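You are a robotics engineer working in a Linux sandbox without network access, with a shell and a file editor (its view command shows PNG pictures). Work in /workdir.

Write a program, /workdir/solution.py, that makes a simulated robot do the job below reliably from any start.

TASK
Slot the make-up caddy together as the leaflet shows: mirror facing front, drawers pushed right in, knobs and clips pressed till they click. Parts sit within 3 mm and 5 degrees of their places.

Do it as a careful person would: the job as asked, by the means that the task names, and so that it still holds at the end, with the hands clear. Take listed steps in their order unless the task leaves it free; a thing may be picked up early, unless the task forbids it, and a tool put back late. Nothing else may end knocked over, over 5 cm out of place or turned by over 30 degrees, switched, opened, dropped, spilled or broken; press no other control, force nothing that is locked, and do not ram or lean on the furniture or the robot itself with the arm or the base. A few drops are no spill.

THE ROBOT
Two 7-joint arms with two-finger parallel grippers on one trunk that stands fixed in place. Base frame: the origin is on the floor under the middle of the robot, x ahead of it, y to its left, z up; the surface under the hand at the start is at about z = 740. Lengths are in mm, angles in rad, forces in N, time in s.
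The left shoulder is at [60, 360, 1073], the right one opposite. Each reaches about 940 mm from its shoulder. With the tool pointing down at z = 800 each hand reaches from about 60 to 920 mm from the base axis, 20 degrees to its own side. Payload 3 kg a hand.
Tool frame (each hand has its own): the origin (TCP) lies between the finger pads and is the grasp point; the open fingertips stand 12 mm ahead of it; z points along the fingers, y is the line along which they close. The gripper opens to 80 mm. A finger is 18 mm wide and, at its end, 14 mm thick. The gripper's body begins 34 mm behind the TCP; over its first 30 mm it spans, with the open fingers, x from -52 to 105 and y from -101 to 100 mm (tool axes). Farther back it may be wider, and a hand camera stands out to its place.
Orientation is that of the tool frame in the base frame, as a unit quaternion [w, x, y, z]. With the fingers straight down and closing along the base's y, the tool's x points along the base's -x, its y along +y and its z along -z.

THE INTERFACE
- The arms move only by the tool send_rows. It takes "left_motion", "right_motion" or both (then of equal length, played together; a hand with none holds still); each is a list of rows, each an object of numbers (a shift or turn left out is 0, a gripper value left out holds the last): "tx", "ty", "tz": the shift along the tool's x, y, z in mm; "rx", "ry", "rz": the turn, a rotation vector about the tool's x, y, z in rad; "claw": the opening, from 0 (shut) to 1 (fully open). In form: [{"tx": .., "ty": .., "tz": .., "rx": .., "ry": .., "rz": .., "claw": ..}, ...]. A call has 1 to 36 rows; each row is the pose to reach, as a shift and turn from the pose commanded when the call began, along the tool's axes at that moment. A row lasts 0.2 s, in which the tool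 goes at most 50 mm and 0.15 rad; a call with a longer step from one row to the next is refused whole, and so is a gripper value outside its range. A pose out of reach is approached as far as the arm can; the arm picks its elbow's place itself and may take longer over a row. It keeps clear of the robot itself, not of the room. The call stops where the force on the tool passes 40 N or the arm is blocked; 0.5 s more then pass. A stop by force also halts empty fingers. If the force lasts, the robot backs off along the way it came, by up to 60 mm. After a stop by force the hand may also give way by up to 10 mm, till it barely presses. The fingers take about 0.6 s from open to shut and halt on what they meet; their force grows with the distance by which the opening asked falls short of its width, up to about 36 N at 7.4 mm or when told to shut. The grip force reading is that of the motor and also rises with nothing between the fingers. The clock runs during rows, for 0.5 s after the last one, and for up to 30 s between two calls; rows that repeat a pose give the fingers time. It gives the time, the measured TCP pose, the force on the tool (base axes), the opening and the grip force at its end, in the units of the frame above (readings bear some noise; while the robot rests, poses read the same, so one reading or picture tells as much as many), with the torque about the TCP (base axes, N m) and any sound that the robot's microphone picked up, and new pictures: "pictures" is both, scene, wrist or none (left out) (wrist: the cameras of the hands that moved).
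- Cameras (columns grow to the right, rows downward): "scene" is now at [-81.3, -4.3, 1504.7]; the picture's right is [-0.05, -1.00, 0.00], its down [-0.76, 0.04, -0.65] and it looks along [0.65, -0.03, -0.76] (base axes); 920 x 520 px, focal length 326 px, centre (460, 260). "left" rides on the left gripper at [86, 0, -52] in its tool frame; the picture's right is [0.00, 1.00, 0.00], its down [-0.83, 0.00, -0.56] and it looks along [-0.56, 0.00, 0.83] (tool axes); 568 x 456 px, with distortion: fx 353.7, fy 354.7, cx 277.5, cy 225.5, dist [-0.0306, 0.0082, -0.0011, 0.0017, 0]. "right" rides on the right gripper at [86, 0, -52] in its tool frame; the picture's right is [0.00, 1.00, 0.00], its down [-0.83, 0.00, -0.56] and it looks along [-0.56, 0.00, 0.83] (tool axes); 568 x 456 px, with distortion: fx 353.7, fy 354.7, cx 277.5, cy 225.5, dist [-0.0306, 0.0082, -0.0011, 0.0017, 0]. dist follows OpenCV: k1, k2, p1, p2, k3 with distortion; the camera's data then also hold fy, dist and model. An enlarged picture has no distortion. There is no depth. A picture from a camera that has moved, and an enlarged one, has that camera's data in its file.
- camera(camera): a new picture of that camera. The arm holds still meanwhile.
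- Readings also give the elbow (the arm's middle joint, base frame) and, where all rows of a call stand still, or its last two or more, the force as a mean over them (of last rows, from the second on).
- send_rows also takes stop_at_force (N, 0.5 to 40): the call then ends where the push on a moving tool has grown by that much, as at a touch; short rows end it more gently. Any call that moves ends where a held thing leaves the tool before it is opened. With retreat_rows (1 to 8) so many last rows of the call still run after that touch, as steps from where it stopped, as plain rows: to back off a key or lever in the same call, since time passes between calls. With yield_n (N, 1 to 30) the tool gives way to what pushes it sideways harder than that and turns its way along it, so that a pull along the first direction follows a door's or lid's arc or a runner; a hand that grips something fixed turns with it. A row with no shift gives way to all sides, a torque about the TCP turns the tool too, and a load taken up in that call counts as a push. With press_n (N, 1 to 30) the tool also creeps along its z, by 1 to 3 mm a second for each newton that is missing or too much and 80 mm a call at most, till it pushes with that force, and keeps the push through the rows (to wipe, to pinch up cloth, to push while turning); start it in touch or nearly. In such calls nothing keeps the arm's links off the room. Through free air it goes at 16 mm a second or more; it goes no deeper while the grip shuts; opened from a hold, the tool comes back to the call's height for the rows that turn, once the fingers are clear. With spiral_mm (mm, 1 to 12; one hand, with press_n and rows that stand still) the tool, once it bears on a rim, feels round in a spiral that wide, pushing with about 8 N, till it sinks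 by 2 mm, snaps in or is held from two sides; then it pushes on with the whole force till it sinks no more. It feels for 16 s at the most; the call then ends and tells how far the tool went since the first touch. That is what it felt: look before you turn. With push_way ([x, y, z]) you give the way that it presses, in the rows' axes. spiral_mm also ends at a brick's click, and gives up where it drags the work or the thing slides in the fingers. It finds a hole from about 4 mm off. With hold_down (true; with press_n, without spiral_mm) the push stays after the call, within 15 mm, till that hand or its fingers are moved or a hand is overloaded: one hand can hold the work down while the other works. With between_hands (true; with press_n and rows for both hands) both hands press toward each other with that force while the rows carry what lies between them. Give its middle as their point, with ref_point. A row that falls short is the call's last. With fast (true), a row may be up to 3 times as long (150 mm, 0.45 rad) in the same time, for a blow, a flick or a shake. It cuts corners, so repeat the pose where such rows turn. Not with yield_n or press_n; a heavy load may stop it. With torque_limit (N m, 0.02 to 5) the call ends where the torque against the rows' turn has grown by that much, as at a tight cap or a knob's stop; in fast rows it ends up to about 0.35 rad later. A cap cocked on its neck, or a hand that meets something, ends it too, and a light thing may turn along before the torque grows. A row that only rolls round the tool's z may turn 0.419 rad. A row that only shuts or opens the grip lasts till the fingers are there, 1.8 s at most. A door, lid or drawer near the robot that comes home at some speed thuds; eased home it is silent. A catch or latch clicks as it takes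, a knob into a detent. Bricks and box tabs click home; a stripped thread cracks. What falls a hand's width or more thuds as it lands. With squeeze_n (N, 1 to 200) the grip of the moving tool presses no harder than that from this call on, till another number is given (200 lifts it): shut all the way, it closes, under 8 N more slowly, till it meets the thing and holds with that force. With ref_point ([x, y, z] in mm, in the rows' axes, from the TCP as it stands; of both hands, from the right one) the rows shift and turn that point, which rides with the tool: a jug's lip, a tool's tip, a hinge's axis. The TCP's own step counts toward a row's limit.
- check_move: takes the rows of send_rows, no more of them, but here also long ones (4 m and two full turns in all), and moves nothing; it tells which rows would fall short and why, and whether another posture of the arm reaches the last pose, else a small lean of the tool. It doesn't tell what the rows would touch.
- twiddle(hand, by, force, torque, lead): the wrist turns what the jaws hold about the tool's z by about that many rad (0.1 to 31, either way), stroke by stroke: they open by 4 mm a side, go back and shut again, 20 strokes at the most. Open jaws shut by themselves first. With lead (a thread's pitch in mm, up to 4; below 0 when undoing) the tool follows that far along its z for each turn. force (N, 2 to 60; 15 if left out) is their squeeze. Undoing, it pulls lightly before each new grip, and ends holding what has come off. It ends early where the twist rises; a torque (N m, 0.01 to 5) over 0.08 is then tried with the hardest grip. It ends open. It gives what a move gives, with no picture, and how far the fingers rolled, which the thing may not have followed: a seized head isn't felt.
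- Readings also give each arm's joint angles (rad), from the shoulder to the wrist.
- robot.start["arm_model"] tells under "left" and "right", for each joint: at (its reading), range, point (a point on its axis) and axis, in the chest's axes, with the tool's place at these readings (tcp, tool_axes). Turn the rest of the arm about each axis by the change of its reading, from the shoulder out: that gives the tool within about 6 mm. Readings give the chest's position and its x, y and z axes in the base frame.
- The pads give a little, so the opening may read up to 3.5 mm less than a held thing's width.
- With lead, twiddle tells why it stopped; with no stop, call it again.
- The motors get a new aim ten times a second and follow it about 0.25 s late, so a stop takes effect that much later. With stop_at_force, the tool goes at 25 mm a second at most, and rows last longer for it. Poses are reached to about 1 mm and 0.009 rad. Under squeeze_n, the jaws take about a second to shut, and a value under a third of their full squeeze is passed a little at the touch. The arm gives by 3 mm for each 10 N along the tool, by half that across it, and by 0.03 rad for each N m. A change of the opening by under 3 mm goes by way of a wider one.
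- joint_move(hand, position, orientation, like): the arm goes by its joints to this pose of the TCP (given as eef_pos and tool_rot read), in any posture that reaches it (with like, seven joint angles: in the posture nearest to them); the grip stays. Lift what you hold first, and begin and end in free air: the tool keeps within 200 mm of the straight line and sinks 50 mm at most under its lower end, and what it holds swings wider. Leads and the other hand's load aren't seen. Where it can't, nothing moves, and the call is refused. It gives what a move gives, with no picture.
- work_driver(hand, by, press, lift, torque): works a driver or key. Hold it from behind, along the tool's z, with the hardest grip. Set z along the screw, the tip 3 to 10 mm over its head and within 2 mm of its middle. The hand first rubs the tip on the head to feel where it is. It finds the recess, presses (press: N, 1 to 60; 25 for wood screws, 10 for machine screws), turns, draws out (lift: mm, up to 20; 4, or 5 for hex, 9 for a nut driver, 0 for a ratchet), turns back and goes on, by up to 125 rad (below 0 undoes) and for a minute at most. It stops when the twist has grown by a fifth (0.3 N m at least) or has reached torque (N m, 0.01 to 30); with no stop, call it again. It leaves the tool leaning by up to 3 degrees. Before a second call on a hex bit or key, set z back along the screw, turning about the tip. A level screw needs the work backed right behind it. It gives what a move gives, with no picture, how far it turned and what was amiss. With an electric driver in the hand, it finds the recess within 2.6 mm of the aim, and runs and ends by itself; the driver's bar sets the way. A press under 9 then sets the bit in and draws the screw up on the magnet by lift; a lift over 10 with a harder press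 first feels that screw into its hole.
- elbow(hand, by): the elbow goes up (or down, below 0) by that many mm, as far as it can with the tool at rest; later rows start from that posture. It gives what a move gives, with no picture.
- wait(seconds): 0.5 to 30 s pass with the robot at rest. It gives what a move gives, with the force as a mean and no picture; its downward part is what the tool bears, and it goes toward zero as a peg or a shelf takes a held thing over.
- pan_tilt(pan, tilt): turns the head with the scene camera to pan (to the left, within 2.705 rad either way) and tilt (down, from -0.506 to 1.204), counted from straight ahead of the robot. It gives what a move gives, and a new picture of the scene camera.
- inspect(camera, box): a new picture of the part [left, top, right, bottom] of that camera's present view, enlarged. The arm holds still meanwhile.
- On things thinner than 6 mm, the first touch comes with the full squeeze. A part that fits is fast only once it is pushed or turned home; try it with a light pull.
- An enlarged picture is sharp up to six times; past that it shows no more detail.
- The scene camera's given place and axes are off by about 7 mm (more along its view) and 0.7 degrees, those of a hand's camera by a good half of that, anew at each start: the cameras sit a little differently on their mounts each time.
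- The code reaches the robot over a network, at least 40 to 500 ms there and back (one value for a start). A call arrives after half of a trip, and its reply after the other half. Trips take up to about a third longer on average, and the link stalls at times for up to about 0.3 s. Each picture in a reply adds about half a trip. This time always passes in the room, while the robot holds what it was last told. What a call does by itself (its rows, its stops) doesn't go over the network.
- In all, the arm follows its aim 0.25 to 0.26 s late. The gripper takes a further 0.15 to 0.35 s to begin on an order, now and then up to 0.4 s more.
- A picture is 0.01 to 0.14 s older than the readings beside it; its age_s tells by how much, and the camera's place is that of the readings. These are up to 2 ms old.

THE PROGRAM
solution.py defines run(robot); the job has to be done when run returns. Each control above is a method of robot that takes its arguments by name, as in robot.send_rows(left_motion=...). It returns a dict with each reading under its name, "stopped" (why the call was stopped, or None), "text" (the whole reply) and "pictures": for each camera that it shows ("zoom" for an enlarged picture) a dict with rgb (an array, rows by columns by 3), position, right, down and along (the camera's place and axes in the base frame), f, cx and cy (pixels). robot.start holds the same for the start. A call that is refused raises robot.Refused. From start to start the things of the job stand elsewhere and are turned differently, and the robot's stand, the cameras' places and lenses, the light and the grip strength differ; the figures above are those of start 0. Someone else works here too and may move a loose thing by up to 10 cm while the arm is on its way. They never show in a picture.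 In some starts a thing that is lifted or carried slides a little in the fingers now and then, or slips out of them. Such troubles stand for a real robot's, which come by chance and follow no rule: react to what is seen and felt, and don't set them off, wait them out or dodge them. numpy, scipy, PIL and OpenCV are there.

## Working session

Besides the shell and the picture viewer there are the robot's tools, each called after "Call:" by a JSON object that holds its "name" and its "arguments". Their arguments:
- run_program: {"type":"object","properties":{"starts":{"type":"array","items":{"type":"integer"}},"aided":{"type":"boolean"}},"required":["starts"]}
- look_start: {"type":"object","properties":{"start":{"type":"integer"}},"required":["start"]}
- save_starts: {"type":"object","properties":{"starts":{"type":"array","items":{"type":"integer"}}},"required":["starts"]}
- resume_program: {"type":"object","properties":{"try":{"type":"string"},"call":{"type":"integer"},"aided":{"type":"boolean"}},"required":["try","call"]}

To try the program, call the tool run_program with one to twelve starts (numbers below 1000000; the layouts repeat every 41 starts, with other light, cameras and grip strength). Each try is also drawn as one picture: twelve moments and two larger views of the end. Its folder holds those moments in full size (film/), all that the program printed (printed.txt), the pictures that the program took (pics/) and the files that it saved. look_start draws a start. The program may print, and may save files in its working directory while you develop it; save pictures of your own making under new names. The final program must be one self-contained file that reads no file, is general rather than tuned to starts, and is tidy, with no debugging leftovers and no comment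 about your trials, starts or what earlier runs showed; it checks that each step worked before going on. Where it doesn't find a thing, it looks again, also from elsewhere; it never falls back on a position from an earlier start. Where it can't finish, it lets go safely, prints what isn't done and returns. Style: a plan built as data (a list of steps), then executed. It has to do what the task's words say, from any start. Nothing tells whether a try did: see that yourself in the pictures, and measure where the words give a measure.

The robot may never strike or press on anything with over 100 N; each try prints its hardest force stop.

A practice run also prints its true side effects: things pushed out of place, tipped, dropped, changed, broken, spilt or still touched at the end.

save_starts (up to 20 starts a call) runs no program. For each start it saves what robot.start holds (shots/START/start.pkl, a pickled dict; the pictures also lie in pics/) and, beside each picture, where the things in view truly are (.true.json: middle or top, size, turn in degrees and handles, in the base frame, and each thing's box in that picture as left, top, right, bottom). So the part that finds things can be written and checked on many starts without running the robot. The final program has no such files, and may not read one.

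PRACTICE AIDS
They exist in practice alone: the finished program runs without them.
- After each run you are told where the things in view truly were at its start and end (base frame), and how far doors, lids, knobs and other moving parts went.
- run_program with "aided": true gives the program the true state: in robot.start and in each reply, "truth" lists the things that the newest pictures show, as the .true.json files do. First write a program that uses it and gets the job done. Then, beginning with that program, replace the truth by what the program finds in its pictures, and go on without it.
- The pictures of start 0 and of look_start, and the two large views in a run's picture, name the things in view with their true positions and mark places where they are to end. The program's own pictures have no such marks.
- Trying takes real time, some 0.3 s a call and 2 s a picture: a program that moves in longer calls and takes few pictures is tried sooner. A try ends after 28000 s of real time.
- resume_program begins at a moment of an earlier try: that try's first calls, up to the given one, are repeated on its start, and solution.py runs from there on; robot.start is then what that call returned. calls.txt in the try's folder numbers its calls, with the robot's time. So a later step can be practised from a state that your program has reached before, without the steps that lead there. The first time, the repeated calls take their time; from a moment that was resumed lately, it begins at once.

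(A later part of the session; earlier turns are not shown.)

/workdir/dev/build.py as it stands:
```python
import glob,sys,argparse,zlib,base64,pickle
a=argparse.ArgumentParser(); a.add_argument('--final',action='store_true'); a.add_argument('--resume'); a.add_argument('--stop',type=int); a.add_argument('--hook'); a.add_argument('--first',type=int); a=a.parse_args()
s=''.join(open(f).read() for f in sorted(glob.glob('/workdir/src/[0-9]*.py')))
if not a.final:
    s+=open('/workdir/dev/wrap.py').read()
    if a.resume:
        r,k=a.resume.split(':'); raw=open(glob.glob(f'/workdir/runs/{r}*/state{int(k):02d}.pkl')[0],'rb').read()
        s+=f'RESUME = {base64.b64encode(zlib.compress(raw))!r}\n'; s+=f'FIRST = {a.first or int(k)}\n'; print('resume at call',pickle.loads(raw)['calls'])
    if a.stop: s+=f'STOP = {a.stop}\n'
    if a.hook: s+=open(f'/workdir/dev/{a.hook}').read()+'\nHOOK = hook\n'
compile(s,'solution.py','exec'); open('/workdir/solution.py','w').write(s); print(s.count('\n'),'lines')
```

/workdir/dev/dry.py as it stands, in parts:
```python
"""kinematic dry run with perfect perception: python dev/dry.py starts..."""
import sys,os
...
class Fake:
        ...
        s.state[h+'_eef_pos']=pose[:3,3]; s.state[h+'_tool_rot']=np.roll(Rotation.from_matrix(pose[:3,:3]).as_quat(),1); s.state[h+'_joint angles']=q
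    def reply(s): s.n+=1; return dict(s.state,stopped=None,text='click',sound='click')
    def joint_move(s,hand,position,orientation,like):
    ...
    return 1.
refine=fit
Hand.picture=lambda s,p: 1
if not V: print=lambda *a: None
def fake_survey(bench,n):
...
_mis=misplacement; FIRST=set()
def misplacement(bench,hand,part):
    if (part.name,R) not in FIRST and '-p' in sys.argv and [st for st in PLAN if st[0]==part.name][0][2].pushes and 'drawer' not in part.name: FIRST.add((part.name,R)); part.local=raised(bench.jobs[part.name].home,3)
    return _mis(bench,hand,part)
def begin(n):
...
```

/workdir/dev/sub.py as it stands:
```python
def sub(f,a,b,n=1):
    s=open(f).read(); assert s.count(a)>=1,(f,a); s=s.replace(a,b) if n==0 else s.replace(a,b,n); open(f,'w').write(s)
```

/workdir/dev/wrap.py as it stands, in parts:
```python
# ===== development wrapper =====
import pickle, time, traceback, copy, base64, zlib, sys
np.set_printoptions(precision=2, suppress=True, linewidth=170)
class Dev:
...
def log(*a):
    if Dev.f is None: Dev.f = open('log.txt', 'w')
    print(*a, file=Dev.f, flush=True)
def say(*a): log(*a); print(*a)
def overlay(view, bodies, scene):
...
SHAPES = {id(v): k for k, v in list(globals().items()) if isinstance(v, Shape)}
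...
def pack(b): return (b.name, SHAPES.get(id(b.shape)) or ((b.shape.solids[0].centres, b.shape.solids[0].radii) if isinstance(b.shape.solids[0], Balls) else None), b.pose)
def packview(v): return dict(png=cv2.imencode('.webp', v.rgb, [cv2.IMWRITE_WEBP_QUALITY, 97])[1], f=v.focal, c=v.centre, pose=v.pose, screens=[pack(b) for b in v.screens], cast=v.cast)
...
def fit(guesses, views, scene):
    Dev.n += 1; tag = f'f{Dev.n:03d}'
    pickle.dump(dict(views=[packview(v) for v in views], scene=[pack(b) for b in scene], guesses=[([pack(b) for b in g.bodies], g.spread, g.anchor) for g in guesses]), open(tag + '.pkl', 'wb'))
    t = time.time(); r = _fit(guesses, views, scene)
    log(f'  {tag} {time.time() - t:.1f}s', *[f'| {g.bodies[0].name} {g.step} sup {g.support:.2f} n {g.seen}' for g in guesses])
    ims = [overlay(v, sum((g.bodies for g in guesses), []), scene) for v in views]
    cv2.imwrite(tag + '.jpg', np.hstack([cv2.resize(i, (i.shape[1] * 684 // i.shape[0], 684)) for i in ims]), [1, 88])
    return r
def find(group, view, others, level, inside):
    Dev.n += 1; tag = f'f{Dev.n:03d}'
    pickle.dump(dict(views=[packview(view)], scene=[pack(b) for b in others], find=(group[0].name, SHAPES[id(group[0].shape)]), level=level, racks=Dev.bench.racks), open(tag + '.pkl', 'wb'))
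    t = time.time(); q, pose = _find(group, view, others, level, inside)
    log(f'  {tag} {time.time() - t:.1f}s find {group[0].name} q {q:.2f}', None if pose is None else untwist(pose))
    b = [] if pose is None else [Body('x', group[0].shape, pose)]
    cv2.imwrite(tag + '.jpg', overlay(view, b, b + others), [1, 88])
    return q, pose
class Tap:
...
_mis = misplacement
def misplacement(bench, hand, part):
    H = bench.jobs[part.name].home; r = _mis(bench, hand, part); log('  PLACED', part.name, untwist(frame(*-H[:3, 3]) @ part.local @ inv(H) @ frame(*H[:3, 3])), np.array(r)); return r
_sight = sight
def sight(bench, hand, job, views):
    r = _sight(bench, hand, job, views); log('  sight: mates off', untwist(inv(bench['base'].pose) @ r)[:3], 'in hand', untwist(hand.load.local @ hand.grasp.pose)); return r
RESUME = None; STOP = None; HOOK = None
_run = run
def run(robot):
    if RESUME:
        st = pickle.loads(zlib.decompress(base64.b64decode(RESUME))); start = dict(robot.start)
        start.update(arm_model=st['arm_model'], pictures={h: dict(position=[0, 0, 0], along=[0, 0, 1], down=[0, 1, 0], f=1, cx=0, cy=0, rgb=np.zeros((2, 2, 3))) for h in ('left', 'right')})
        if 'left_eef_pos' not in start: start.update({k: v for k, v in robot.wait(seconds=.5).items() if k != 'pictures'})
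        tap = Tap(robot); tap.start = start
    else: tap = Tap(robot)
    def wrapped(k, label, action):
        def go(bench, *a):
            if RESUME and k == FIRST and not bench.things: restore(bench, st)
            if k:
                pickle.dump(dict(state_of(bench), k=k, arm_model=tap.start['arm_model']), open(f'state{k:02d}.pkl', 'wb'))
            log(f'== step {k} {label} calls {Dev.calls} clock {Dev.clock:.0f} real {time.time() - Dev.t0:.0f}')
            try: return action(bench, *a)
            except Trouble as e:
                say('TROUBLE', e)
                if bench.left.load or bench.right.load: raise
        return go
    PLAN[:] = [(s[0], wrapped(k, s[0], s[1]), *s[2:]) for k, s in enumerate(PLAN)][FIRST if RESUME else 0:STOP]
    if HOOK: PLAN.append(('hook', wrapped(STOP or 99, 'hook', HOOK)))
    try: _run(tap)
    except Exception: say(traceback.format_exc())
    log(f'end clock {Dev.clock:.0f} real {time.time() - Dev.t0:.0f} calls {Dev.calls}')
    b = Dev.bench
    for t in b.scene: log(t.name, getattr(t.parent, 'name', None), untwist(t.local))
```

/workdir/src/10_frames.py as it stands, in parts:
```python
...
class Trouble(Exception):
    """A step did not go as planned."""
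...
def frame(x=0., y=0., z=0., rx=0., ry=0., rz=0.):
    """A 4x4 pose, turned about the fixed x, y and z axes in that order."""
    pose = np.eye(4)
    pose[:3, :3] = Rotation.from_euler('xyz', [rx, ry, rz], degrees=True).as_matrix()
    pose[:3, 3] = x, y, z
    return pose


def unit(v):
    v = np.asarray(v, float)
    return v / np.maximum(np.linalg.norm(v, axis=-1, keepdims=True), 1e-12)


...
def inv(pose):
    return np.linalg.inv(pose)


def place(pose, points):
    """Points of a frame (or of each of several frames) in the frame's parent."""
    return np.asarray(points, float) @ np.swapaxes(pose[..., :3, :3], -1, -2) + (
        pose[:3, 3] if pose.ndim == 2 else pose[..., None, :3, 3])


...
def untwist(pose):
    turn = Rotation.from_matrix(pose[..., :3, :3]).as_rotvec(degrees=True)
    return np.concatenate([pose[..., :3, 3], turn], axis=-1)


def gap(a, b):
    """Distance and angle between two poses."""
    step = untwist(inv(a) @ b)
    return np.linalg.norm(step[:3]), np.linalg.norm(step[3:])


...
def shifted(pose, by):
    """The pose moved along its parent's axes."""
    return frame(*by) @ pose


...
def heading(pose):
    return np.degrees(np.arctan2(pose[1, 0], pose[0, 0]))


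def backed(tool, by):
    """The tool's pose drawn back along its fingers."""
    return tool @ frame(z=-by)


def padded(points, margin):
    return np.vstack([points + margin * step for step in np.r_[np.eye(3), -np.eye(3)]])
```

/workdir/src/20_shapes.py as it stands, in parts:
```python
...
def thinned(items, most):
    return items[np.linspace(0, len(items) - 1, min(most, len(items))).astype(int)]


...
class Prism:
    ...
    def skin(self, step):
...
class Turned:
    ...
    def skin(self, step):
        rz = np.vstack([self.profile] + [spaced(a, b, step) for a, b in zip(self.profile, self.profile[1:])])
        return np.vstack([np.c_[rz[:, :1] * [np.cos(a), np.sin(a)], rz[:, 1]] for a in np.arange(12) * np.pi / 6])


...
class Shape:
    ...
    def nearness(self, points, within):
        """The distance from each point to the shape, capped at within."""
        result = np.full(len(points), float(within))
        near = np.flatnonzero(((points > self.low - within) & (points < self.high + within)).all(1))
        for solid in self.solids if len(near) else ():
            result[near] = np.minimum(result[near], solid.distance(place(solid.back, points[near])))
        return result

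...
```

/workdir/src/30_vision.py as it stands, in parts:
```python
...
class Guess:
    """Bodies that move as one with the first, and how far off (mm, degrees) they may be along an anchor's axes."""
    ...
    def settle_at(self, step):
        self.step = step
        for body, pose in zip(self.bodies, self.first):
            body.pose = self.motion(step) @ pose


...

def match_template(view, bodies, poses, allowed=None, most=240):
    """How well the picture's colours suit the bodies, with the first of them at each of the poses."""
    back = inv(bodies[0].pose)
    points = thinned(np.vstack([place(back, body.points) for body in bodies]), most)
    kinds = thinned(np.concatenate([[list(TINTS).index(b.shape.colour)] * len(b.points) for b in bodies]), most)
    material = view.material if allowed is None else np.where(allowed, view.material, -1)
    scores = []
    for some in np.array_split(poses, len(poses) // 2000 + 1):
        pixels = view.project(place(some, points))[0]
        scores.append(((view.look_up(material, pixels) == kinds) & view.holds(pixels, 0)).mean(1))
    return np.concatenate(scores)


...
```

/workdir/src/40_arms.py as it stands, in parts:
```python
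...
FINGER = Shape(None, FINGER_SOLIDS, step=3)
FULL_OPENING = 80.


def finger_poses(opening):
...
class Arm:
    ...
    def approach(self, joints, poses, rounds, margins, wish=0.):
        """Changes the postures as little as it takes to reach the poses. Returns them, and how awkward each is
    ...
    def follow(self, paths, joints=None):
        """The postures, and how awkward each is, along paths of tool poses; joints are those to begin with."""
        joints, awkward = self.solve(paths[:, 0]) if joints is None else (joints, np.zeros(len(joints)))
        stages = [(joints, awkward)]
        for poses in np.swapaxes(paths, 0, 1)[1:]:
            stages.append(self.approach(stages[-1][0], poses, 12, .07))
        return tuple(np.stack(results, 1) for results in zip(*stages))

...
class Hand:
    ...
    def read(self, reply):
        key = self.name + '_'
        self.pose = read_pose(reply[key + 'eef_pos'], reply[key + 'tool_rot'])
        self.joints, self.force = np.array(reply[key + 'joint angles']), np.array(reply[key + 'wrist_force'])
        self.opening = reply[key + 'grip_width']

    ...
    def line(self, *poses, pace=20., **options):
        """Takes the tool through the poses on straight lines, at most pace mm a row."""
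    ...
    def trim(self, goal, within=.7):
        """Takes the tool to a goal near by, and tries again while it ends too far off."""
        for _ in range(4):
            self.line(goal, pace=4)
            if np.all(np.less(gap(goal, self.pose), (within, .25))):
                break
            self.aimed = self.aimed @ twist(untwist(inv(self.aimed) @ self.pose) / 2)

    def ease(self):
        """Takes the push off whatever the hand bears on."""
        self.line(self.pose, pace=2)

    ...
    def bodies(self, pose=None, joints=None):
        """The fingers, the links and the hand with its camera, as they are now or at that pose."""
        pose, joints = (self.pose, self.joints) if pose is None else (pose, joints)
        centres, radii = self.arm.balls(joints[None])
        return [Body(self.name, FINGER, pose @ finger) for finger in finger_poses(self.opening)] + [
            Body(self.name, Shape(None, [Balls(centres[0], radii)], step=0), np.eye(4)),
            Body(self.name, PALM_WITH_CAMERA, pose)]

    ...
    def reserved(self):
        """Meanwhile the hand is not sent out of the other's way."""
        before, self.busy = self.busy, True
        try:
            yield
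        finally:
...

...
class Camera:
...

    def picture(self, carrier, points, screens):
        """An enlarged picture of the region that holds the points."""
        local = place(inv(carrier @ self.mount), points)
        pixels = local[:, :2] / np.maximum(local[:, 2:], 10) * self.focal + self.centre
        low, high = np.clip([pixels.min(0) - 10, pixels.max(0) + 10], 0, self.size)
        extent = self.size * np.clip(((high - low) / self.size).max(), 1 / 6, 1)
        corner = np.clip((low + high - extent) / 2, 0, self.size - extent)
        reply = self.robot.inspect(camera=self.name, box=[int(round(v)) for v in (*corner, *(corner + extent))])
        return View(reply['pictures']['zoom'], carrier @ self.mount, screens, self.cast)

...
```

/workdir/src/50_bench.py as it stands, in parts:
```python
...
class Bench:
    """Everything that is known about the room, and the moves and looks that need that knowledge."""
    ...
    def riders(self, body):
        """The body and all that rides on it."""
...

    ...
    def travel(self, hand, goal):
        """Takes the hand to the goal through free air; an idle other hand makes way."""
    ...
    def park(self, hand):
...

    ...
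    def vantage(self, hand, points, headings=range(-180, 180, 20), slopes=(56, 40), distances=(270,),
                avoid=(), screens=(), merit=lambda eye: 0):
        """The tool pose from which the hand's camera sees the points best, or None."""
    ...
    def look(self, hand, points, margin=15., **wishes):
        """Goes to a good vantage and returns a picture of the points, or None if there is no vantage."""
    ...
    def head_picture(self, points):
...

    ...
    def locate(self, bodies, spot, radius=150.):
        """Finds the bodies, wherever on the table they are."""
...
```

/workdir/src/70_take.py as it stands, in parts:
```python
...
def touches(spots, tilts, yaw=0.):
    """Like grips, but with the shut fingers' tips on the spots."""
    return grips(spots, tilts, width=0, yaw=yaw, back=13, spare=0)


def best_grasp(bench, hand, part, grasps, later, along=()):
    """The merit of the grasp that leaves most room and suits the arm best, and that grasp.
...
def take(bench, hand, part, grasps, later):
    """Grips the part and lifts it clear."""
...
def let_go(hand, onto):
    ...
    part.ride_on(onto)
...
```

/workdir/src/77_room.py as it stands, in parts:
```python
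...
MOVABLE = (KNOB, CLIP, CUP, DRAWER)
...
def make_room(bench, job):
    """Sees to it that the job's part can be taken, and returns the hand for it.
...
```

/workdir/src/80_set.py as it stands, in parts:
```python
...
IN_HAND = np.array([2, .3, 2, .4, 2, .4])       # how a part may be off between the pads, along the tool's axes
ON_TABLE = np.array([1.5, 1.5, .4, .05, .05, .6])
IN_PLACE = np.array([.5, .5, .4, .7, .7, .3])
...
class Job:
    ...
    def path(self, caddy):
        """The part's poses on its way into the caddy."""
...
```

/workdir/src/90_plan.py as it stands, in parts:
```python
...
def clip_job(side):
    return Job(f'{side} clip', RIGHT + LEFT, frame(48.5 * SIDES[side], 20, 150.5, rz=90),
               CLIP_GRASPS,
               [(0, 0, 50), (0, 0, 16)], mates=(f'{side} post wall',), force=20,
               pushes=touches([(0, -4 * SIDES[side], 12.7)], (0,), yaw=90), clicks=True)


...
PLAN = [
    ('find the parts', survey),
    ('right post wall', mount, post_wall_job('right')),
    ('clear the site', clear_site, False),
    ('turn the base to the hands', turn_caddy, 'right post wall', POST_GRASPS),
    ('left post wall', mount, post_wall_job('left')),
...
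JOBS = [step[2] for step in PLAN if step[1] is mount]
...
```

```bash
cd /workdir && cat > /tmp/e2.py <<'EOF'
exec(open('dev/sub.py').read())
sub('src/30_vision.py','''def match_template(''','''def track(bodies, spread, widening, views, scene, anchor=None):
    """Fits bodies right where they should be, or farther off if they clearly suit the pictures better there."""
    fits = []
    for factor, bonus in ((None, .12), (1, .08), (widening, 0)):
        guess = Guess(bodies, spread * (1 if factor is None else np.array(factor)), anchor)
        (refine if factor is None else fit)([guess], views, scene)
        fits.append((guess.support + bonus, guess, guess.step))
        guess.settle_at(np.zeros(6))
        if guess.support > .78:
            break
    _, guess, step = max(fits, key=lambda result: result[0])
    guess.settle_at(step)
    return guess.support


def match_template(''')
s=open('src/80_set.py').read()
a=s.index('def sight(')
s=s[:a]+'''def see_caddy(bench, views):
    """Fits the caddy to the views, and looks for it anew if it is not in them."""
    base = bench['base']
    if track(bench.riders(base), ON_TABLE, (6, 6, 1, 1, 1, 6), views, bench.scene) < .55:
        raise Trouble('the caddy is not where it was')


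def sight(bench, hand, job, views):
    """Fits the held part and the caddy to the views. Returns the frame that the part has to be brought to."""
    part, base = hand.load, bench['base']
    mates = [bench[name] for name in job.mates]
    see_caddy(bench, views)
    if track([part], IN_HAND, (3, 1, 3, 1, 3, 1), views, bench.scene, hand.pose) < .45:
        raise Trouble(f'the {part.name} is not seen in the hand')
    refine([Guess([part], IN_HAND / 2, hand.pose), Guess([b for b in bench.riders(base) if b not in mates], ON_TABLE / 2)]
           + [Guess([mate], IN_PLACE, base.pose @ frame(*bench.jobs[mate.name].home[:3, 3])) for mate in mates],
           views, bench.scene)
    offsets = []
    for mate in mates:
        nearest = mate.shape.skin[part.shape.nearness(place(inv(part.pose) @ mate.pose, mate.shape.skin), 200).argmin()]
        offsets.append(place(mate.pose, nearest) - place(base.pose @ bench.jobs[mate.name].home, nearest))
    return shifted(base.pose, np.mean(offsets, 0)) if mates else base.pose


def post_observer(bench, hand, points, poses):
    """Brings the other hand's camera to where it sees the points across this hand's line of sight, while this
    hand is at the first of the poses. It stays out of the way of all the poses."""
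    joints = hand.arm.follow(np.array([[hand.pose, *poses]]), hand.joints[None])[0][0, 1:]
    stages = [hand.bodies(pose, posture) for pose, posture in zip(poses, joints)]
    middle = points.mean(0)
    own = unit((poses[0] @ hand.camera.mount)[:3, 3] - middle)

    def across(eye):
        return np.linalg.norm(np.cross(unit(eye - middle), own)) + .3 * abs(unit(eye - middle) @ poses[0][:3, 1])

    pose = bench.vantage(hand.other, points, slopes=(22, 35, 48), distances=(290, 380),
                         avoid=sum(stages, hand.bodies()), screens=stages[0], merit=across)
    if pose is None:
        raise Trouble('there is no place to watch from')
    if gap(pose, hand.other.pose)[0] > 5:
        bench.travel(hand.other, pose)
    hand.other.spread(FULL_OPENING)


def both_views(bench, hand, part):
    """Pictures of the part and the caddy by both hands, and a close one of a small part."""
    points = padded(np.vstack([part.points, bench['base'].points]), 8)
    views = [hand.picture(points), hand.other.picture(points)]
    if part.shape.size < 50:
        views.append(hand.other.picture(padded(part.points, 45)))
    return views


def reach_for(bench, hand, part, touching, way, later):
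    """Brings the shut fingers to 12 mm short of the part. Returns the pose, in its frame, at which they touch it."""
    touch = best_grasp(bench, hand, part, touching, [part.pose, later])[1]
    if not touch:
        raise Trouble(f'there is no room to push on the {part.name}')
    pose = part.pose @ touch.pose
    pose = shifted(pose, -way * ((FINGER.skin * [1, 0, 1] - [0, 0, TIP]) @ (way @ pose[:3, :3])).max())
    start = shifted(pose, -12 * way)
    bench.travel(hand, backed(start, 40))
    hand.spread(0)
    hand.line(start, pace=10)
    return inv(part.pose) @ pose


def draw_back(hand, way):
    hand.line(shifted(hand.pose, -10 * way), pace=4)
    hand.line(backed(hand.aimed, 60))


def feed(hand, goal, way, force):
    """Takes a part along its way to the goal. Where it rubs, the hand goes on from where the part has led it."""
    for _ in range(5):
        before = hand.pose
        ran = hand.line(goal, pace=2, stop_at_force=force)
        missing = (goal - hand.pose)[:3, 3] @ way
        if ran or missing < 2 + force / 3 or (hand.pose - before)[:3, 3] @ way < 2:
            return
        goal = shifted(hand.pose, missing * way)


def press_till_click(hand, way):
    """Presses harder and harder until a click is heard, and tells whether it was."""
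    for _ in range(3):
        if 'snap' in hand.heard or -hand.force @ way > 30:
            break
        hand.line(shifted(hand.aimed, 4 * way), pace=1, stop_at_force=8)
    return 'snap' in hand.heard


def enter(bench, hand, job, tool, way):
    """Takes the lined-up part in. Tells whether it got there; if not, it is drawn out again."""
    beyond = 0 if any(job.last) else job.force * (.5 if job.backstop else .3)
    passed = [hand.aimed]
    for pose in map(tool, job.entry[:-1]):
        if not hand.line(pose, pace=2, stop_at_force=job.force):
            break
        passed.append(pose)
    else:
        feed(hand, shifted(tool(job.last), beyond * way), way, job.force)
    missing = (tool(job.last) - hand.pose)[:3, 3]
    arrived = np.linalg.norm(missing - way * min(missing @ way, 0)) < 3
    if job.clicks:
        arrived = 'snap' in hand.heard or arrived and press_till_click(hand, way)
    if arrived:
        hand.ease()
    else:
        hand.line(*passed[::-1], pace=4)
    return arrived


def set_in(bench, hand, job):
    """Brings the held part to where it is let go."""
    part, base, back_board = hand.load, bench['base'], bench['back board']
    target, lined_up = base.pose, job.approach[-1]

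    def tool(offset):
        return target @ job.pose(offset) @ inv(part.local)

    bench.travel(hand, tool(job.approach[0]))
    watched = np.vstack([place(target @ job.pose(offset), thinned(part.shape.skin, count))
                         for offset, count in ((lined_up, 200), (job.last, 100))])
    for attempt in range(3):
        post_observer(bench, hand, watched, [tool(lined_up), tool(job.last), backed(tool(job.last), 70)])
        if not attempt and len(job.approach) > 1:
            target = sight(bench, hand, job, both_views(bench, hand, part))
            hand.line(*map(tool, job.approach), pace=5, stop_at_force=6)
        target = sight(bench, hand, job, both_views(bench, hand, part))
        way = target[:3, :3] @ job.way
        if job.backstop:
            touch = reach_for(bench, hand.other, back_board, job.backstop, -way, back_board.pose)
            hand.other.line(shifted(back_board.pose @ touch, -3 * way), pace=1, stop_at_force=2)
        hand.trim(tool(lined_up))
        arrived = enter(bench, hand, job, tool, way)
        if job.backstop:
            draw_back(hand.other, -way)
        if arrived:
            if job.backstop:
                base.pose = shifted(base.pose, way * ((hand.pose - tool(job.last))[:3, 3] @ way))
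            return
    hand.line(*map(tool, job.approach[::-1]), pace=5, stop_at_force=6)
    raise Trouble(f'the {part.name} does not go in')


def push_home(bench, hand, job):
    """Pushes a part the rest of its way with the fingertips."""
    part, caddy = bench[job.part], bench['base'].pose
    way = caddy[:3, :3] @ job.way
    home = shifted(part.pose, way * ((caddy @ job.home - part.pose)[:3, 3] @ way))
    touch = reach_for(bench, hand, part, job.pushes, way, home)
    hand.line(shifted(home @ touch, (2 + .3 * job.force * abs(way[2])) * way), pace=2, stop_at_force=job.force)
    part.pose = home
    draw_back(hand, way)
    hand.spread(FULL_OPENING)


def misplacement(bench, part, views):
    """How far (mm, degrees) the views show a part in the caddy to be from its home."""
    job, base = bench.jobs[part.name], bench['base']
    see_caddy(bench, views)
    spread = np.r_[.5 + 2 * np.abs(job.way), .7, .7, .7]
    anchor = frame(*part.middle) @ frame(rz=heading(base.pose))
    support = track([part], spread, (5, 5, 2, 4, 4, 4), views, bench.scene, anchor)
    middle = frame(*part.shape.middle)
    return gap(job.home @ middle, part.local @ middle) if support > .5 else (np.inf, np.inf)


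def check(bench, hand, job):
    """Makes sure that a part sits in its place, and pushes it there if it is short of it."""
    part = bench[job.part]
    for _ in range(3):
        distance, angle = misplacement(bench, part, both_views(bench, hand, part))
        if distance < 2.5 and angle < 4:
            print(f'{part.name}: {distance:.1f} mm and {angle:.1f} degrees from its place')
            return
        if job.pushes and np.isfinite(distance):
            push_home(bench, hand, job)
    raise Trouble(f'the {part.name} does not sit right')


def mount(bench, job):
    """Fetches a part, sets it in and checks it. Called again, it goes on from how things stand."""
    part, base = bench[job.part], bench['base']
    if part.parent is base:
        hand = getattr(bench, job.hands[0])
        bench.look(hand, part.points)
    else:
        hand = part.parent
        if hand not in bench.hands:
            hand = make_room(bench, job)
            take(bench, hand, part, job.grasps, job.path(base.pose))
        with hand.reserved():
            set_in(bench, hand, job)
            let_go(hand, base)
            hand.spread(FULL_OPENING)
    with hand.reserved():
        if job.backstop or not hand.other.camera.faces(hand.other.pose, part.middle):
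            post_observer(bench, hand, part.points, [hand.pose])
    check(bench, hand, job)
'''
open('src/80_set.py','w').write(s)
sub('src/70_take.py','''back=13, spare=0)''','''back=TIP, spare=0)''')
sub('src/40_arms.py','''FULL_OPENING = 80.
''','''FULL_OPENING = 80.
TIP = 13.       # just ahead of the fingertips
''')
sub('src/40_arms.py','''    def picture(self, carrier, points, screens):''','''    def faces(self, carrier, point):
        x, y, z = place(inv(carrier @ self.mount), point)
        return np.hypot(x, y) < .5 * z < 250

    def picture(self, carrier, points, screens):''')
sub('src/90_plan.py','20, 150.5, rz=90','20, 151.8, rz=90')
sub('src/90_plan.py','SIDES[side], 12.7)','SIDES[side], 12.5)')
s=open('src/90_plan.py').read()
a=s.index('def run(')
s=s[:a]+'''def regroup(bench):
    """Gets the hands clear after a trouble, and looks where the caddy and any lost things are."""
    for hand in bench.hands:
        hand.line(backed(hand.pose, 30), pace=5, stop_at_force=8)
    for hand in bench.hands:
        bench.park(hand)
    if not bench.things or not all(body.last_seen is not None or body.known for body in bench.things.values()):
        return
    base = bench['base']
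    view = base.known and bench.look(bench.left, base.points, distances=(320,))
    if not view or track(bench.riders(base), ON_TABLE, (6, 6, 1, 1, 1, 6), [view], bench.scene) < .55:
        bench.locate([base], (base.pose if base.known else base.last_seen)[:3, 3])
    for body in bench.things.values():
        if body.local is None:
            bench.locate([body], body.last_seen[:3, 3])


def persist(bench, label, action, *arguments):
    """Carries out one step of the plan, starting it anew after a trouble. Tells whether it is done."""
    for attempt in range(4):
        try:
            if attempt:
                regroup(bench)
            action(bench, *arguments)
            return True
        except Trouble as trouble:
            print(f'{label}: {trouble}.')
    return False


def run(robot):
    bench = Bench(robot, JOBS)
    for index, step in enumerate(PLAN):
        if not persist(bench, *step):
            print('Not done: ' + '; '.join(label for label, *_ in PLAN[index:]) + '.')
            break
    else:
        print('The caddy is assembled.')
    for hand in bench.hands:
        bench.park(hand)
'''
open('src/90_plan.py','w').write(s)

# dev wrapper
sub('dev/wrap.py','''def misplacement(bench, hand, part):
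    H = bench.jobs[part.name].home; r = _mis(bench, hand, part)''','''def misplacement(bench, part, views):
    H = bench.jobs[part.name].home; r = _mis(bench, part, views)''')
sub('dev/wrap.py','''def find(group, view''','''_track = track
def track(bodies, spread, widening, views, scene, anchor=None):
    global fit
    Dev.n += 1; tag = f'f{Dev.n:03d}'; P0 = bodies[0].pose; M0 = bodies[0].middle
    pickle.dump(dict(views=[packview(v) for v in views], scene=[pack(b) for b in scene], guesses=[([pack(b) for b in bodies], spread, anchor)]), open(tag + '.pkl', 'wb'))
    t = time.time(); logged, fit = fit, _fit
    try: r = _track(bodies, spread, widening, views, scene, anchor)
    finally: fit = logged
    A = frame(*M0) if anchor is None else anchor
    log(f'  {tag} {time.time() - t:.1f}s track {bodies[0].name} {untwist(inv(A) @ bodies[0].pose @ inv(P0) @ A)} sup {r:.2f}')
    ims = [overlay(v, bodies, scene) for v in views]
    cv2.imwrite(tag + '.jpg', np.hstack([cv2.resize(i, (i.shape[1] * 684 // i.shape[0], 684)) for i in ims]), [1, 88])
    return r
def find(group, view''')
sub('dev/wrap.py','''            try: return action(bench, *a)
            except Trouble as e:
                say('TROUBLE', e)
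                if bench.left.load or bench.right.load: raise
        return go''','''            try: return action(bench, *a)
            except Trouble as e:
                log('TROUBLE', e)
                if isinstance(e, Dropped) and SKIP_LOST: return snapshot_loss(bench, k)
                raise
        return go''')
sub('dev/wrap.py','''            if k:
                pickle.dump''','''            if k and not os.path.exists(f'state{k:02d}.pkl'):
                pickle.dump''')
sub('dev/wrap.py','import pickle, time,','import os, pickle, time,')
sub('dev/wrap.py','''RESUME = None;''','''SKIP_LOST = True
def snapshot_loss(bench, k):
    for body in [b for b in bench.things.values() if b.local is None]:
        say('LOST', body.name, 'step', k, 'at', untwist(body.last_seen), 'call', Dev.calls)
        for h in bench.hands: bench.park(h)
        spot = body.last_seen[:3, 3] * [1, 1, 0] + [0, 0, 750]
        pts = spot + np.array([(x, y, 0) for x in (-120, 0, 120) for y in (-120, 0, 120)])
        views = [bench.head_picture(padded(pts, 150))]
        for h in bench.hands:
            for hd in (range(-60, 1, 20), range(20, 81, 20)):
                try: v = bench.look(h, pts, 60, headings=hd, slopes=(56, 70), distances=(380,))
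                except Trouble: v = None
                if v: views.append(v)
                log('  truth', [(t['name'], t.get('centre'), t.get('size'), t.get('yaw')) for t in Dev.truth if np.linalg.norm(np.subtract(t.get('centre', [0, 0, 0]), spot)) < 250])
        pickle.dump(dict(views=[packview(v) for v in views], scene=[pack(b) for b in bench.scene], lost=(body.name, SHAPES[id(body.shape)], body.last_seen), racks=bench.racks), open(f'lost{k:02d}.pkl', 'wb'))
        for i, v in enumerate(views): cv2.imwrite(f'lost{k:02d}_{i}.jpg', overlay(v, [], []))
        body.parent, body.local = None, frame(2000, 0, 0)
        if body.name in bench.jobs and body.shape not in MOVABLE: body.parent, body.local = bench['base'], bench.jobs[body.name].home
RESUME = None;''')
sub('dev/dry.py',"text='click',sound='click')","text='click',heard='snap')")
sub('dev/dry.py',"refine=fit\n","refine=fit\ntrack=lambda *a: 1.\n")
sub('dev/dry.py',"def misplacement(bench,hand,part):","def misplacement(bench,part,views):")
sub('dev/dry.py',"return _mis(bench,hand,part)","return _mis(bench,part,views)")
EOF
python /tmp/e2.py && (timeout 560 python dev/dry.py 0 1 2 > /tmp/d1.txt 2>&1 & timeout 560 python dev/dry.py 3 4 5 > /tmp/d2.txt 2>&1; wait; cat /tmp/d1.txt /tmp/d2.txt)
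```

```text
== start 0
     aside clear the site : right clip [668.83  -8.86 746.25] -> [430.   320.   746.25] True 3s
     aside left divider : cup [702. 384. 790.] -> [530. 380. 790.] True 1s
   ! left clip : right near other arm 10
   site [485.   -64.99   0.  ] calls 503 46s
== start 1
     aside clear the site : right clip [ 746.46 -108.15  746.25] -> [ 410.   -380.    746.25] True 4s
     aside clear the site : lower knob [641.59  -2.6  746.67] -> [ 670.   -200.    746.67] True 9s
     right back board -7.7 1.0s [70.  0. 82.] z [-0.26  0.   -0.97] x [-0.97  0.    0.26] turn 0 lean 3
   site [485.   -64.99   0.  ] calls 503 51s
== start 2
     left left clip -6.1 0.4s [ 0. -0. 15.] z [-0.03  0.26 -0.97] x [-0.12  0.96  0.26] turn 0 lean 0
     aside clear the site : left clip [ 625.7  -192.47  746.25] -> [390.   200.   746.25] True 4s
     aside clear the site : lower knob [ 675.18 -110.7   751.  ] -> [ 410.   -388.79  746.67] True 12s
   site [485.   -64.99   0.  ] calls 502 55s
== start 3
   site [485.   -94.99   0.  ] calls 474 42s
== start 4
     aside clear the site : right clip [660.99 -55.31 746.25] -> [660.99 -55.31 746.25] False 3s
     aside clear the site : lower knob [651.78 -90.92 746.67] -> [ 650.   -300.    746.67] True 6s
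     aside clear round the caddy : right clip [660.99 -55.31 746.25] -> [590.   280.   746.25] True 6s
   site [485.   -94.99  -0.  ] calls 508 59s
== start 5
     aside clear the site : left clip [693.63 -34.54 746.25] -> [450.   300.   746.25] True 6s
     aside clear the site : lower knob [647.37  17.   751.  ] -> [390. 120. 751.] True 93s
     aside clear round the caddy : lower knob [390. 120. 751.] -> [ 661.21 -220.    746.67] True 5s
     aside left divider : cup [774. 262. 790.] -> [570. 320. 790.] True 1s
     right upper drawer -6.3 0.1s [ 43.25 -27.    33.  ] z [ 0.    0.62 -0.79] x [0.   0.79 0.62] turn 0 lean 0
   site [485.   -64.99  -0.  ] calls 538 144s
```

```bash
cd /workdir && cat > /tmp/e3.py <<'EOF'
exec(open('dev/sub.py').read())
sub('src/80_set.py','''def feed(hand, goal, way, force):
    """Takes a part along its way to the goal. Where it rubs, the hand goes on from where the part has led it."""
    for _ in range(5):
        before = hand.pose
        ran = hand.line(goal, pace=2, stop_at_force=force)
        missing = (goal - hand.pose)[:3, 3] @ way
        if ran or missing < 2 + force / 3 or''','''def feed(hand, goal, way, beyond, force):
    """Takes a part along its way to the goal, aiming so far beyond it. Where it rubs, the hand goes on from
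    where the part has led it."""
    for _ in range(5):
        before = hand.pose
        ran = hand.line(shifted(goal, beyond * way), pace=2, stop_at_force=force)
        missing = (goal - hand.pose)[:3, 3] @ way
        if ran or missing < 2 or''')
sub('src/80_set.py',"feed(hand, shifted(tool(job.last), beyond * way), way, job.force)","feed(hand, tool(job.last), way, beyond, job.force)")
EOF
python /tmp/e3.py && timeout 300 python dev/dry.py 6 && python dev/build.py; df -h /workdir | tail -1; du -sh runs
```

```text
== start 6
     left left clip -6.1 0.6s [ 0. -0. 15.] z [-0.01  0.26 -0.97] x [-0.04  0.97  0.26] turn 0 lean 0
     aside clear the site : left clip [ 660.27 -128.59  746.25] -> [410.   280.   746.25] True 5s
   site [485.   -64.99   0.  ] calls 492 46s
2192 lines
/dev/vda        252G  2.1G   80G   3% /
585M	runs
```

Call:
{"name": "run_program", "arguments": {"starts": [1,3,4,5,6,7,8,9,10,11,12,13], "aided": true}}

```text
start 1: the program ran to its end; ended at 1261 s after 675 calls; force stops 0; side effects: none; picture: runs/022_start1/film.png
truly, at the start (base frame, mm): caddy base middle [540.0, -63.0, 746.0], turned -40.0 degrees; sloping side wall middle [628.0, 238.0, 792.0], turned -90.0 degrees; left post wall middle [628.0, 152.0, 830.0], turned -90.0 degrees; sloping side wall middle [628.0, 196.0, 792.0], turned -90.0 degrees; right post wall middle [628.0, 115.0, 830.0], turned -90.0 degrees; pocket front middle [751.0, 240.0, 772.0], turned 90.0 degrees; pocket divider middle [796.0, 240.0, 782.0], turned 90.0 degrees; pocket front middle [751.0, 144.0, 772.0], turned -90.0 degrees; pocket divider middle [796.0, 144.0, 782.0], turned -90.0 degrees; arched mirror middle [840.0, 192.0, 783.0], turned -90.0 degrees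; long back board middle [843.0, -75.0, 788.0], turned -90.0 degrees; drawer shelf middle [776.0, -290.0, 758.0], turned -90.0 degrees; window board middle [776.0, -413.0, 758.0], turned -89.0 degrees; small drawer middle [539.0, -279.0, 759.0], turned -57.0 degrees; small drawer middle [557.0, -438.0, 759.0], turned -63.0 degrees; brush cup middle [611.0, 321.0, 790.0], turned 132.0 degrees
truly, at the end (base frame, mm): caddy base middle [488.0, -51.0, 746.0], turned -1.0 degrees; sloping side wall middle [375.0, -49.0, 790.0], turned -1.0 degrees; left post wall middle [443.0, -50.0, 828.0], turned -1.0 degrees; sloping side wall middle [602.0, -53.0, 790.0], turned -1.0 degrees; right post wall middle [534.0, -52.0, 828.0], turned -1.0 degrees; pocket front middle [400.0, -96.0, 770.0], turned 179.0 degrees; pocket divider middle [401.0, -50.0, 780.0], turned 179.0 degrees; pocket front middle [575.0, -99.0, 770.0], turned -1.0 degrees; pocket divider middle [576.0, -53.0, 780.0], turned -1.0 degrees; arched mirror middle [489.0, -32.0, 901.0], turned -1.0 degrees; long back board middle [490.0, -4.0, 794.0], turned -1.0 degrees; drawer shelf middle [488.0, -55.0, 798.0], turned -1.0 degrees; window board middle [488.0, -59.0, 843.0], turned -1.0 degrees; small drawer middle [489.0, -57.0, 771.0], turned -1.0 degrees; small drawer middle [489.0, -57.0, 820.0], turned -1.0 degrees; brush cup middle [408.0, -26.0, 802.0], turned -1.0 degrees
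right post wall: 0.9 mm and 0.4 degrees from its place
left post wall: 0.8 mm and 0.1 degrees from its place
right side wall: 1.1 mm and 0.4 degrees from its place
left side wall: 0.6 mm and 0.2 degrees from its place
back board: 0.5 mm and 0.3 degrees from its place
right pocket front: 0.6 mm and 0.4 degrees from its place
left pocket front: 1.2 mm and 0.2 degrees from its place
right divider: 0.3 mm and 0.4 degrees from its place
left divider: 0.4 mm and 0.4 degrees from its place
shelf: 1.0 mm and 0.2 degrees from its place
window board: 1.5 mm and 0.2 degrees from its place
lower drawer: 0.5 mm and 0.2 degrees from its place
upper drawer: 1.7 mm and 1.7 degrees from its place
lower knob: 2.0 mm and 0.2 degrees from its place
upper knob: 0.5 mm and 0.3 degrees from its place
mirror: 1.3 mm and 0.2 degrees from its place
right clip: 1.1 mm and 0.4 degrees from its place
left clip: 2.0 mm and 0.2 degrees from its place
cup: the caddy is not where it was.
cup: 2.2 mm and 0.4 degrees from its place
The caddy is assembled.

start 3: the program ran to its end; ended at 1825 s after 833 calls; force stops 0; side effects: kit knob is still touched; picture: runs/022_start3/film.png
truly, at the start (base frame, mm): caddy base middle [437.0, -99.0, 746.0], turned -3.0 degrees; sloping side wall middle [578.0, 138.0, 792.0], turned -90.0 degrees; left post wall middle [578.0, 52.0, 830.0], turned -90.0 degrees; sloping side wall middle [578.0, 96.0, 792.0], turned -90.0 degrees; right post wall middle [578.0, 15.0, 830.0], turned -90.0 degrees; pocket front middle [701.0, 140.0, 772.0], turned 90.0 degrees; pocket divider middle [746.0, 140.0, 782.0], turned 90.0 degrees; pocket front middle [701.0, 44.0, 772.0], turned -90.0 degrees; pocket divider middle [746.0, 44.0, 782.0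], turned -90.0 degrees; arched mirror middle [790.0, 92.0, 783.0], turned -90.0 degrees; long back board middle [793.0, -175.0, 788.0], turned -90.0 degrees; drawer shelf middle [726.0, -390.0, 758.0], turned -90.0 degrees; window board middle [724.0, -527.0, 758.0], turned -90.0 degrees; small drawer middle [524.0, -303.0, 759.0], turned -103.0 degrees; small drawer middle [508.0, -445.0, 759.0], turned -125.0 degrees; brush cup middle [546.0, 277.0, 790.0], turned -138.0 degrees
truly, at the end (base frame, mm): caddy base middle [489.0, -68.0, 746.0], turned -1.0 degrees; sloping side wall middle [375.0, -67.0, 790.0], turned -1.0 degrees; left post wall middle [443.0, -68.0, 828.0], turned -1.0 degrees; sloping side wall middle [602.0, -70.0, 790.0], turned -1.0 degrees; right post wall middle [535.0, -69.0, 828.0], turned -1.0 degrees; pocket front middle [400.0, -113.0, 770.0], turned 179.0 degrees; pocket divider middle [401.0, -67.0, 780.0], turned 179.0 degrees; pocket front middle [576.0, -116.0, 770.0], turned -1.0 degrees; pocket divider middle [576.0, -70.0, 780.0], turned -1.0 degrees; arched mirror middle [790.0, 92.0, 783.0], turned -90.0 degrees; long back board middle [489.0, -21.0, 794.0], turned -1.0 degrees; window board middle [489.0, -75.0, 843.0], turned -1.0 degrees; small drawer middle [488.0, -77.0, 771.0], turned -1.0 degrees; small drawer middle [488.0, -74.0, 820.0], turned -1.0 degrees; brush cup middle [546.0, 277.0, 790.0], turned -138.0 degrees; drawer knob middle [487.0, -132.0, 771.0], turned 179.0 degrees
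right post wall: 0.5 mm and 0.1 degrees from its place
left post wall: 0.7 mm and 0.2 degrees from its place
LOST right side wall step 6 at [598.04 -93.08 765.44   0.39   0.19  90.19] call 140
left side wall: 0.5 mm and 0.3 degrees from its place
back board: 0.5 mm and 0.3 degrees from its place
right pocket front: 0.6 mm and 0.7 degrees from its place
left pocket front: 0.5 mm and 0.3 degrees from its place
right divider: the left hand met something on its way.
right divider: 0.5 mm and 0.1 degrees from its place
left divider: 0.4 mm and 0.5 degrees from its place
shelf: 0.3 mm and 0.3 degrees from its place
window board: 1.3 mm and 0.1 degrees from its place
lower drawer: 1.0 mm and 0.5 degrees from its place
upper drawer: 1.1 mm and 2.0 degrees from its place
lower knob: 1.0 mm and 0.3 degrees from its place
upper knob: the upper knob does not go in.
upper knob: the upper knob does not go in.
upper knob: the upper knob does not go in.
upper knob: the upper knob does not go in.
Not done: upper knob; mirror; right clip; left clip; cup.

start 4: the program ran to its end; ended at 1098 s after 573 calls; force stops 0; side effects: none; picture: runs/022_start4/film.png
truly, at the start (base frame, mm): caddy base middle [503.0, -160.0, 746.0], turned 8.0 degrees; sloping side wall middle [578.0, 138.0, 792.0], turned -90.0 degrees; left post wall middle [578.0, 51.0, 830.0], turned -90.0 degrees; sloping side wall middle [578.0, 96.0, 792.0], turned -90.0 degrees; right post wall middle [578.0, 15.0, 830.0], turned -90.0 degrees; pocket front middle [701.0, 140.0, 772.0], turned 90.0 degrees; pocket divider middle [746.0, 140.0, 782.0], turned 90.0 degrees; pocket front middle [701.0, 44.0, 772.0], turned -90.0 degrees; pocket divider middle [746.0, 44.0, 782.0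], turned -90.0 degrees; arched mirror middle [790.0, 92.0, 783.0], turned -90.0 degrees; long back board middle [793.0, -175.0, 788.0], turned -90.0 degrees; drawer shelf middle [726.0, -390.0, 758.0], turned -90.0 degrees; window board middle [724.0, -527.0, 758.0], turned -90.0 degrees; small drawer middle [503.0, -394.0, 759.0], turned -87.0 degrees; small drawer middle [573.0, -505.0, 759.0], turned -85.0 degrees; brush cup middle [462.0, 235.0, 790.0], turned 112.0 degrees
truly, at the end (base frame, mm): caddy base middle [489.0, -69.0, 746.0], turned 0.0 degrees; sloping side wall middle [375.0, -69.0, 790.0], turned 0.0 degrees; left post wall middle [443.0, -69.0, 828.0], turned 0.0 degrees; sloping side wall middle [602.0, -69.0, 790.0], turned 0.0 degrees; right post wall middle [535.0, -69.0, 828.0], turned 0.0 degrees; pocket front middle [401.0, -115.0, 770.0], turned 180.0 degrees; pocket divider middle [401.0, -69.0, 780.0], turned 180.0 degrees; pocket front middle [576.0, -115.0, 770.0], turned 0.0 degrees; pocket divider middle [577.0, -69.0, 780.0], turned 0.0 degrees; arched mirror middle [790.0, 92.0, 783.0], turned -90.0 degrees; long back board middle [489.0, -22.0, 794.0], turned 0.0 degrees; drawer shelf middle [727.0, -387.0, 758.0], turned -90.0 degrees; window board middle [489.0, -76.0, 843.0], turned 0.0 degrees; small drawer middle [488.0, -74.0, 771.0], turned -180.0 degrees; small drawer middle [489.0, -74.0, 815.0], turned -180.0 degrees; brush cup middle [462.0, 235.0, 790.0], turned 112.0 degrees
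right post wall: 0.4 mm and 0.2 degrees from its place
left post wall: 0.7 mm and 0.2 degrees from its place
right side wall: 0.6 mm and 0.4 degrees from its place
left side wall: 0.6 mm and 0.2 degrees from its place
back board: 0.8 mm and 0.2 degrees from its place
right pocket front: 0.6 mm and 0.7 degrees from its place
left pocket front: 0.3 mm and 0.3 degrees from its place
right divider: 0.8 mm and 0.2 degrees from its place
left divider: 0.6 mm and 0.3 degrees from its place
LOST shelf step 13 at [ 726.12 -389.32  912.33    0.19   -0.32  -90.01] call 332
window board: 0.3 mm and 0.3 degrees from its place
lower drawer: 0.8 mm and 0.2 degrees from its place
upper drawer: the upper drawer does not sit right.
upper drawer: the upper drawer does not sit right.
upper drawer: the upper drawer does not sit right.
upper drawer: the upper drawer does not sit right.
Not done: upper drawer; lower knob; upper knob; mirror; right clip; left clip; cup.

start 5: the program ran to its end; ended at 1491 s after 689 calls; force stops 0; side effects: kit knob is still touched; picture: runs/022_start5/film.png
truly, at the start (base frame, mm): caddy base middle [504.0, -124.0, 746.0], turned -47.0 degrees; sloping side wall middle [578.0, 188.0, 792.0], turned -90.0 degrees; left post wall middle [578.0, 102.0, 830.0], turned -90.0 degrees; sloping side wall middle [578.0, 146.0, 792.0], turned -90.0 degrees; right post wall middle [578.0, 65.0, 830.0], turned -90.0 degrees; pocket front middle [701.0, 190.0, 772.0], turned 90.0 degrees; pocket divider middle [746.0, 190.0, 782.0], turned 90.0 degrees; pocket front middle [701.0, 94.0, 772.0], turned -90.0 degrees; pocket divider middle [746.0, 94.0, 782.0], turned -90.0 degrees; arched mirror middle [790.0, 142.0, 783.0],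 turned -90.0 degrees; long back board middle [793.0, -125.0, 788.0], turned -90.0 degrees; drawer shelf middle [726.0, -340.0, 758.0], turned -90.0 degrees; window board middle [724.0, -477.0, 758.0], turned -90.0 degrees; small drawer middle [450.0, -343.0, 759.0], turned -73.0 degrees; small drawer middle [591.0, -360.0, 759.0], turned -100.0 degrees; brush cup middle [774.0, 262.0, 790.0], turned 0.0 degrees
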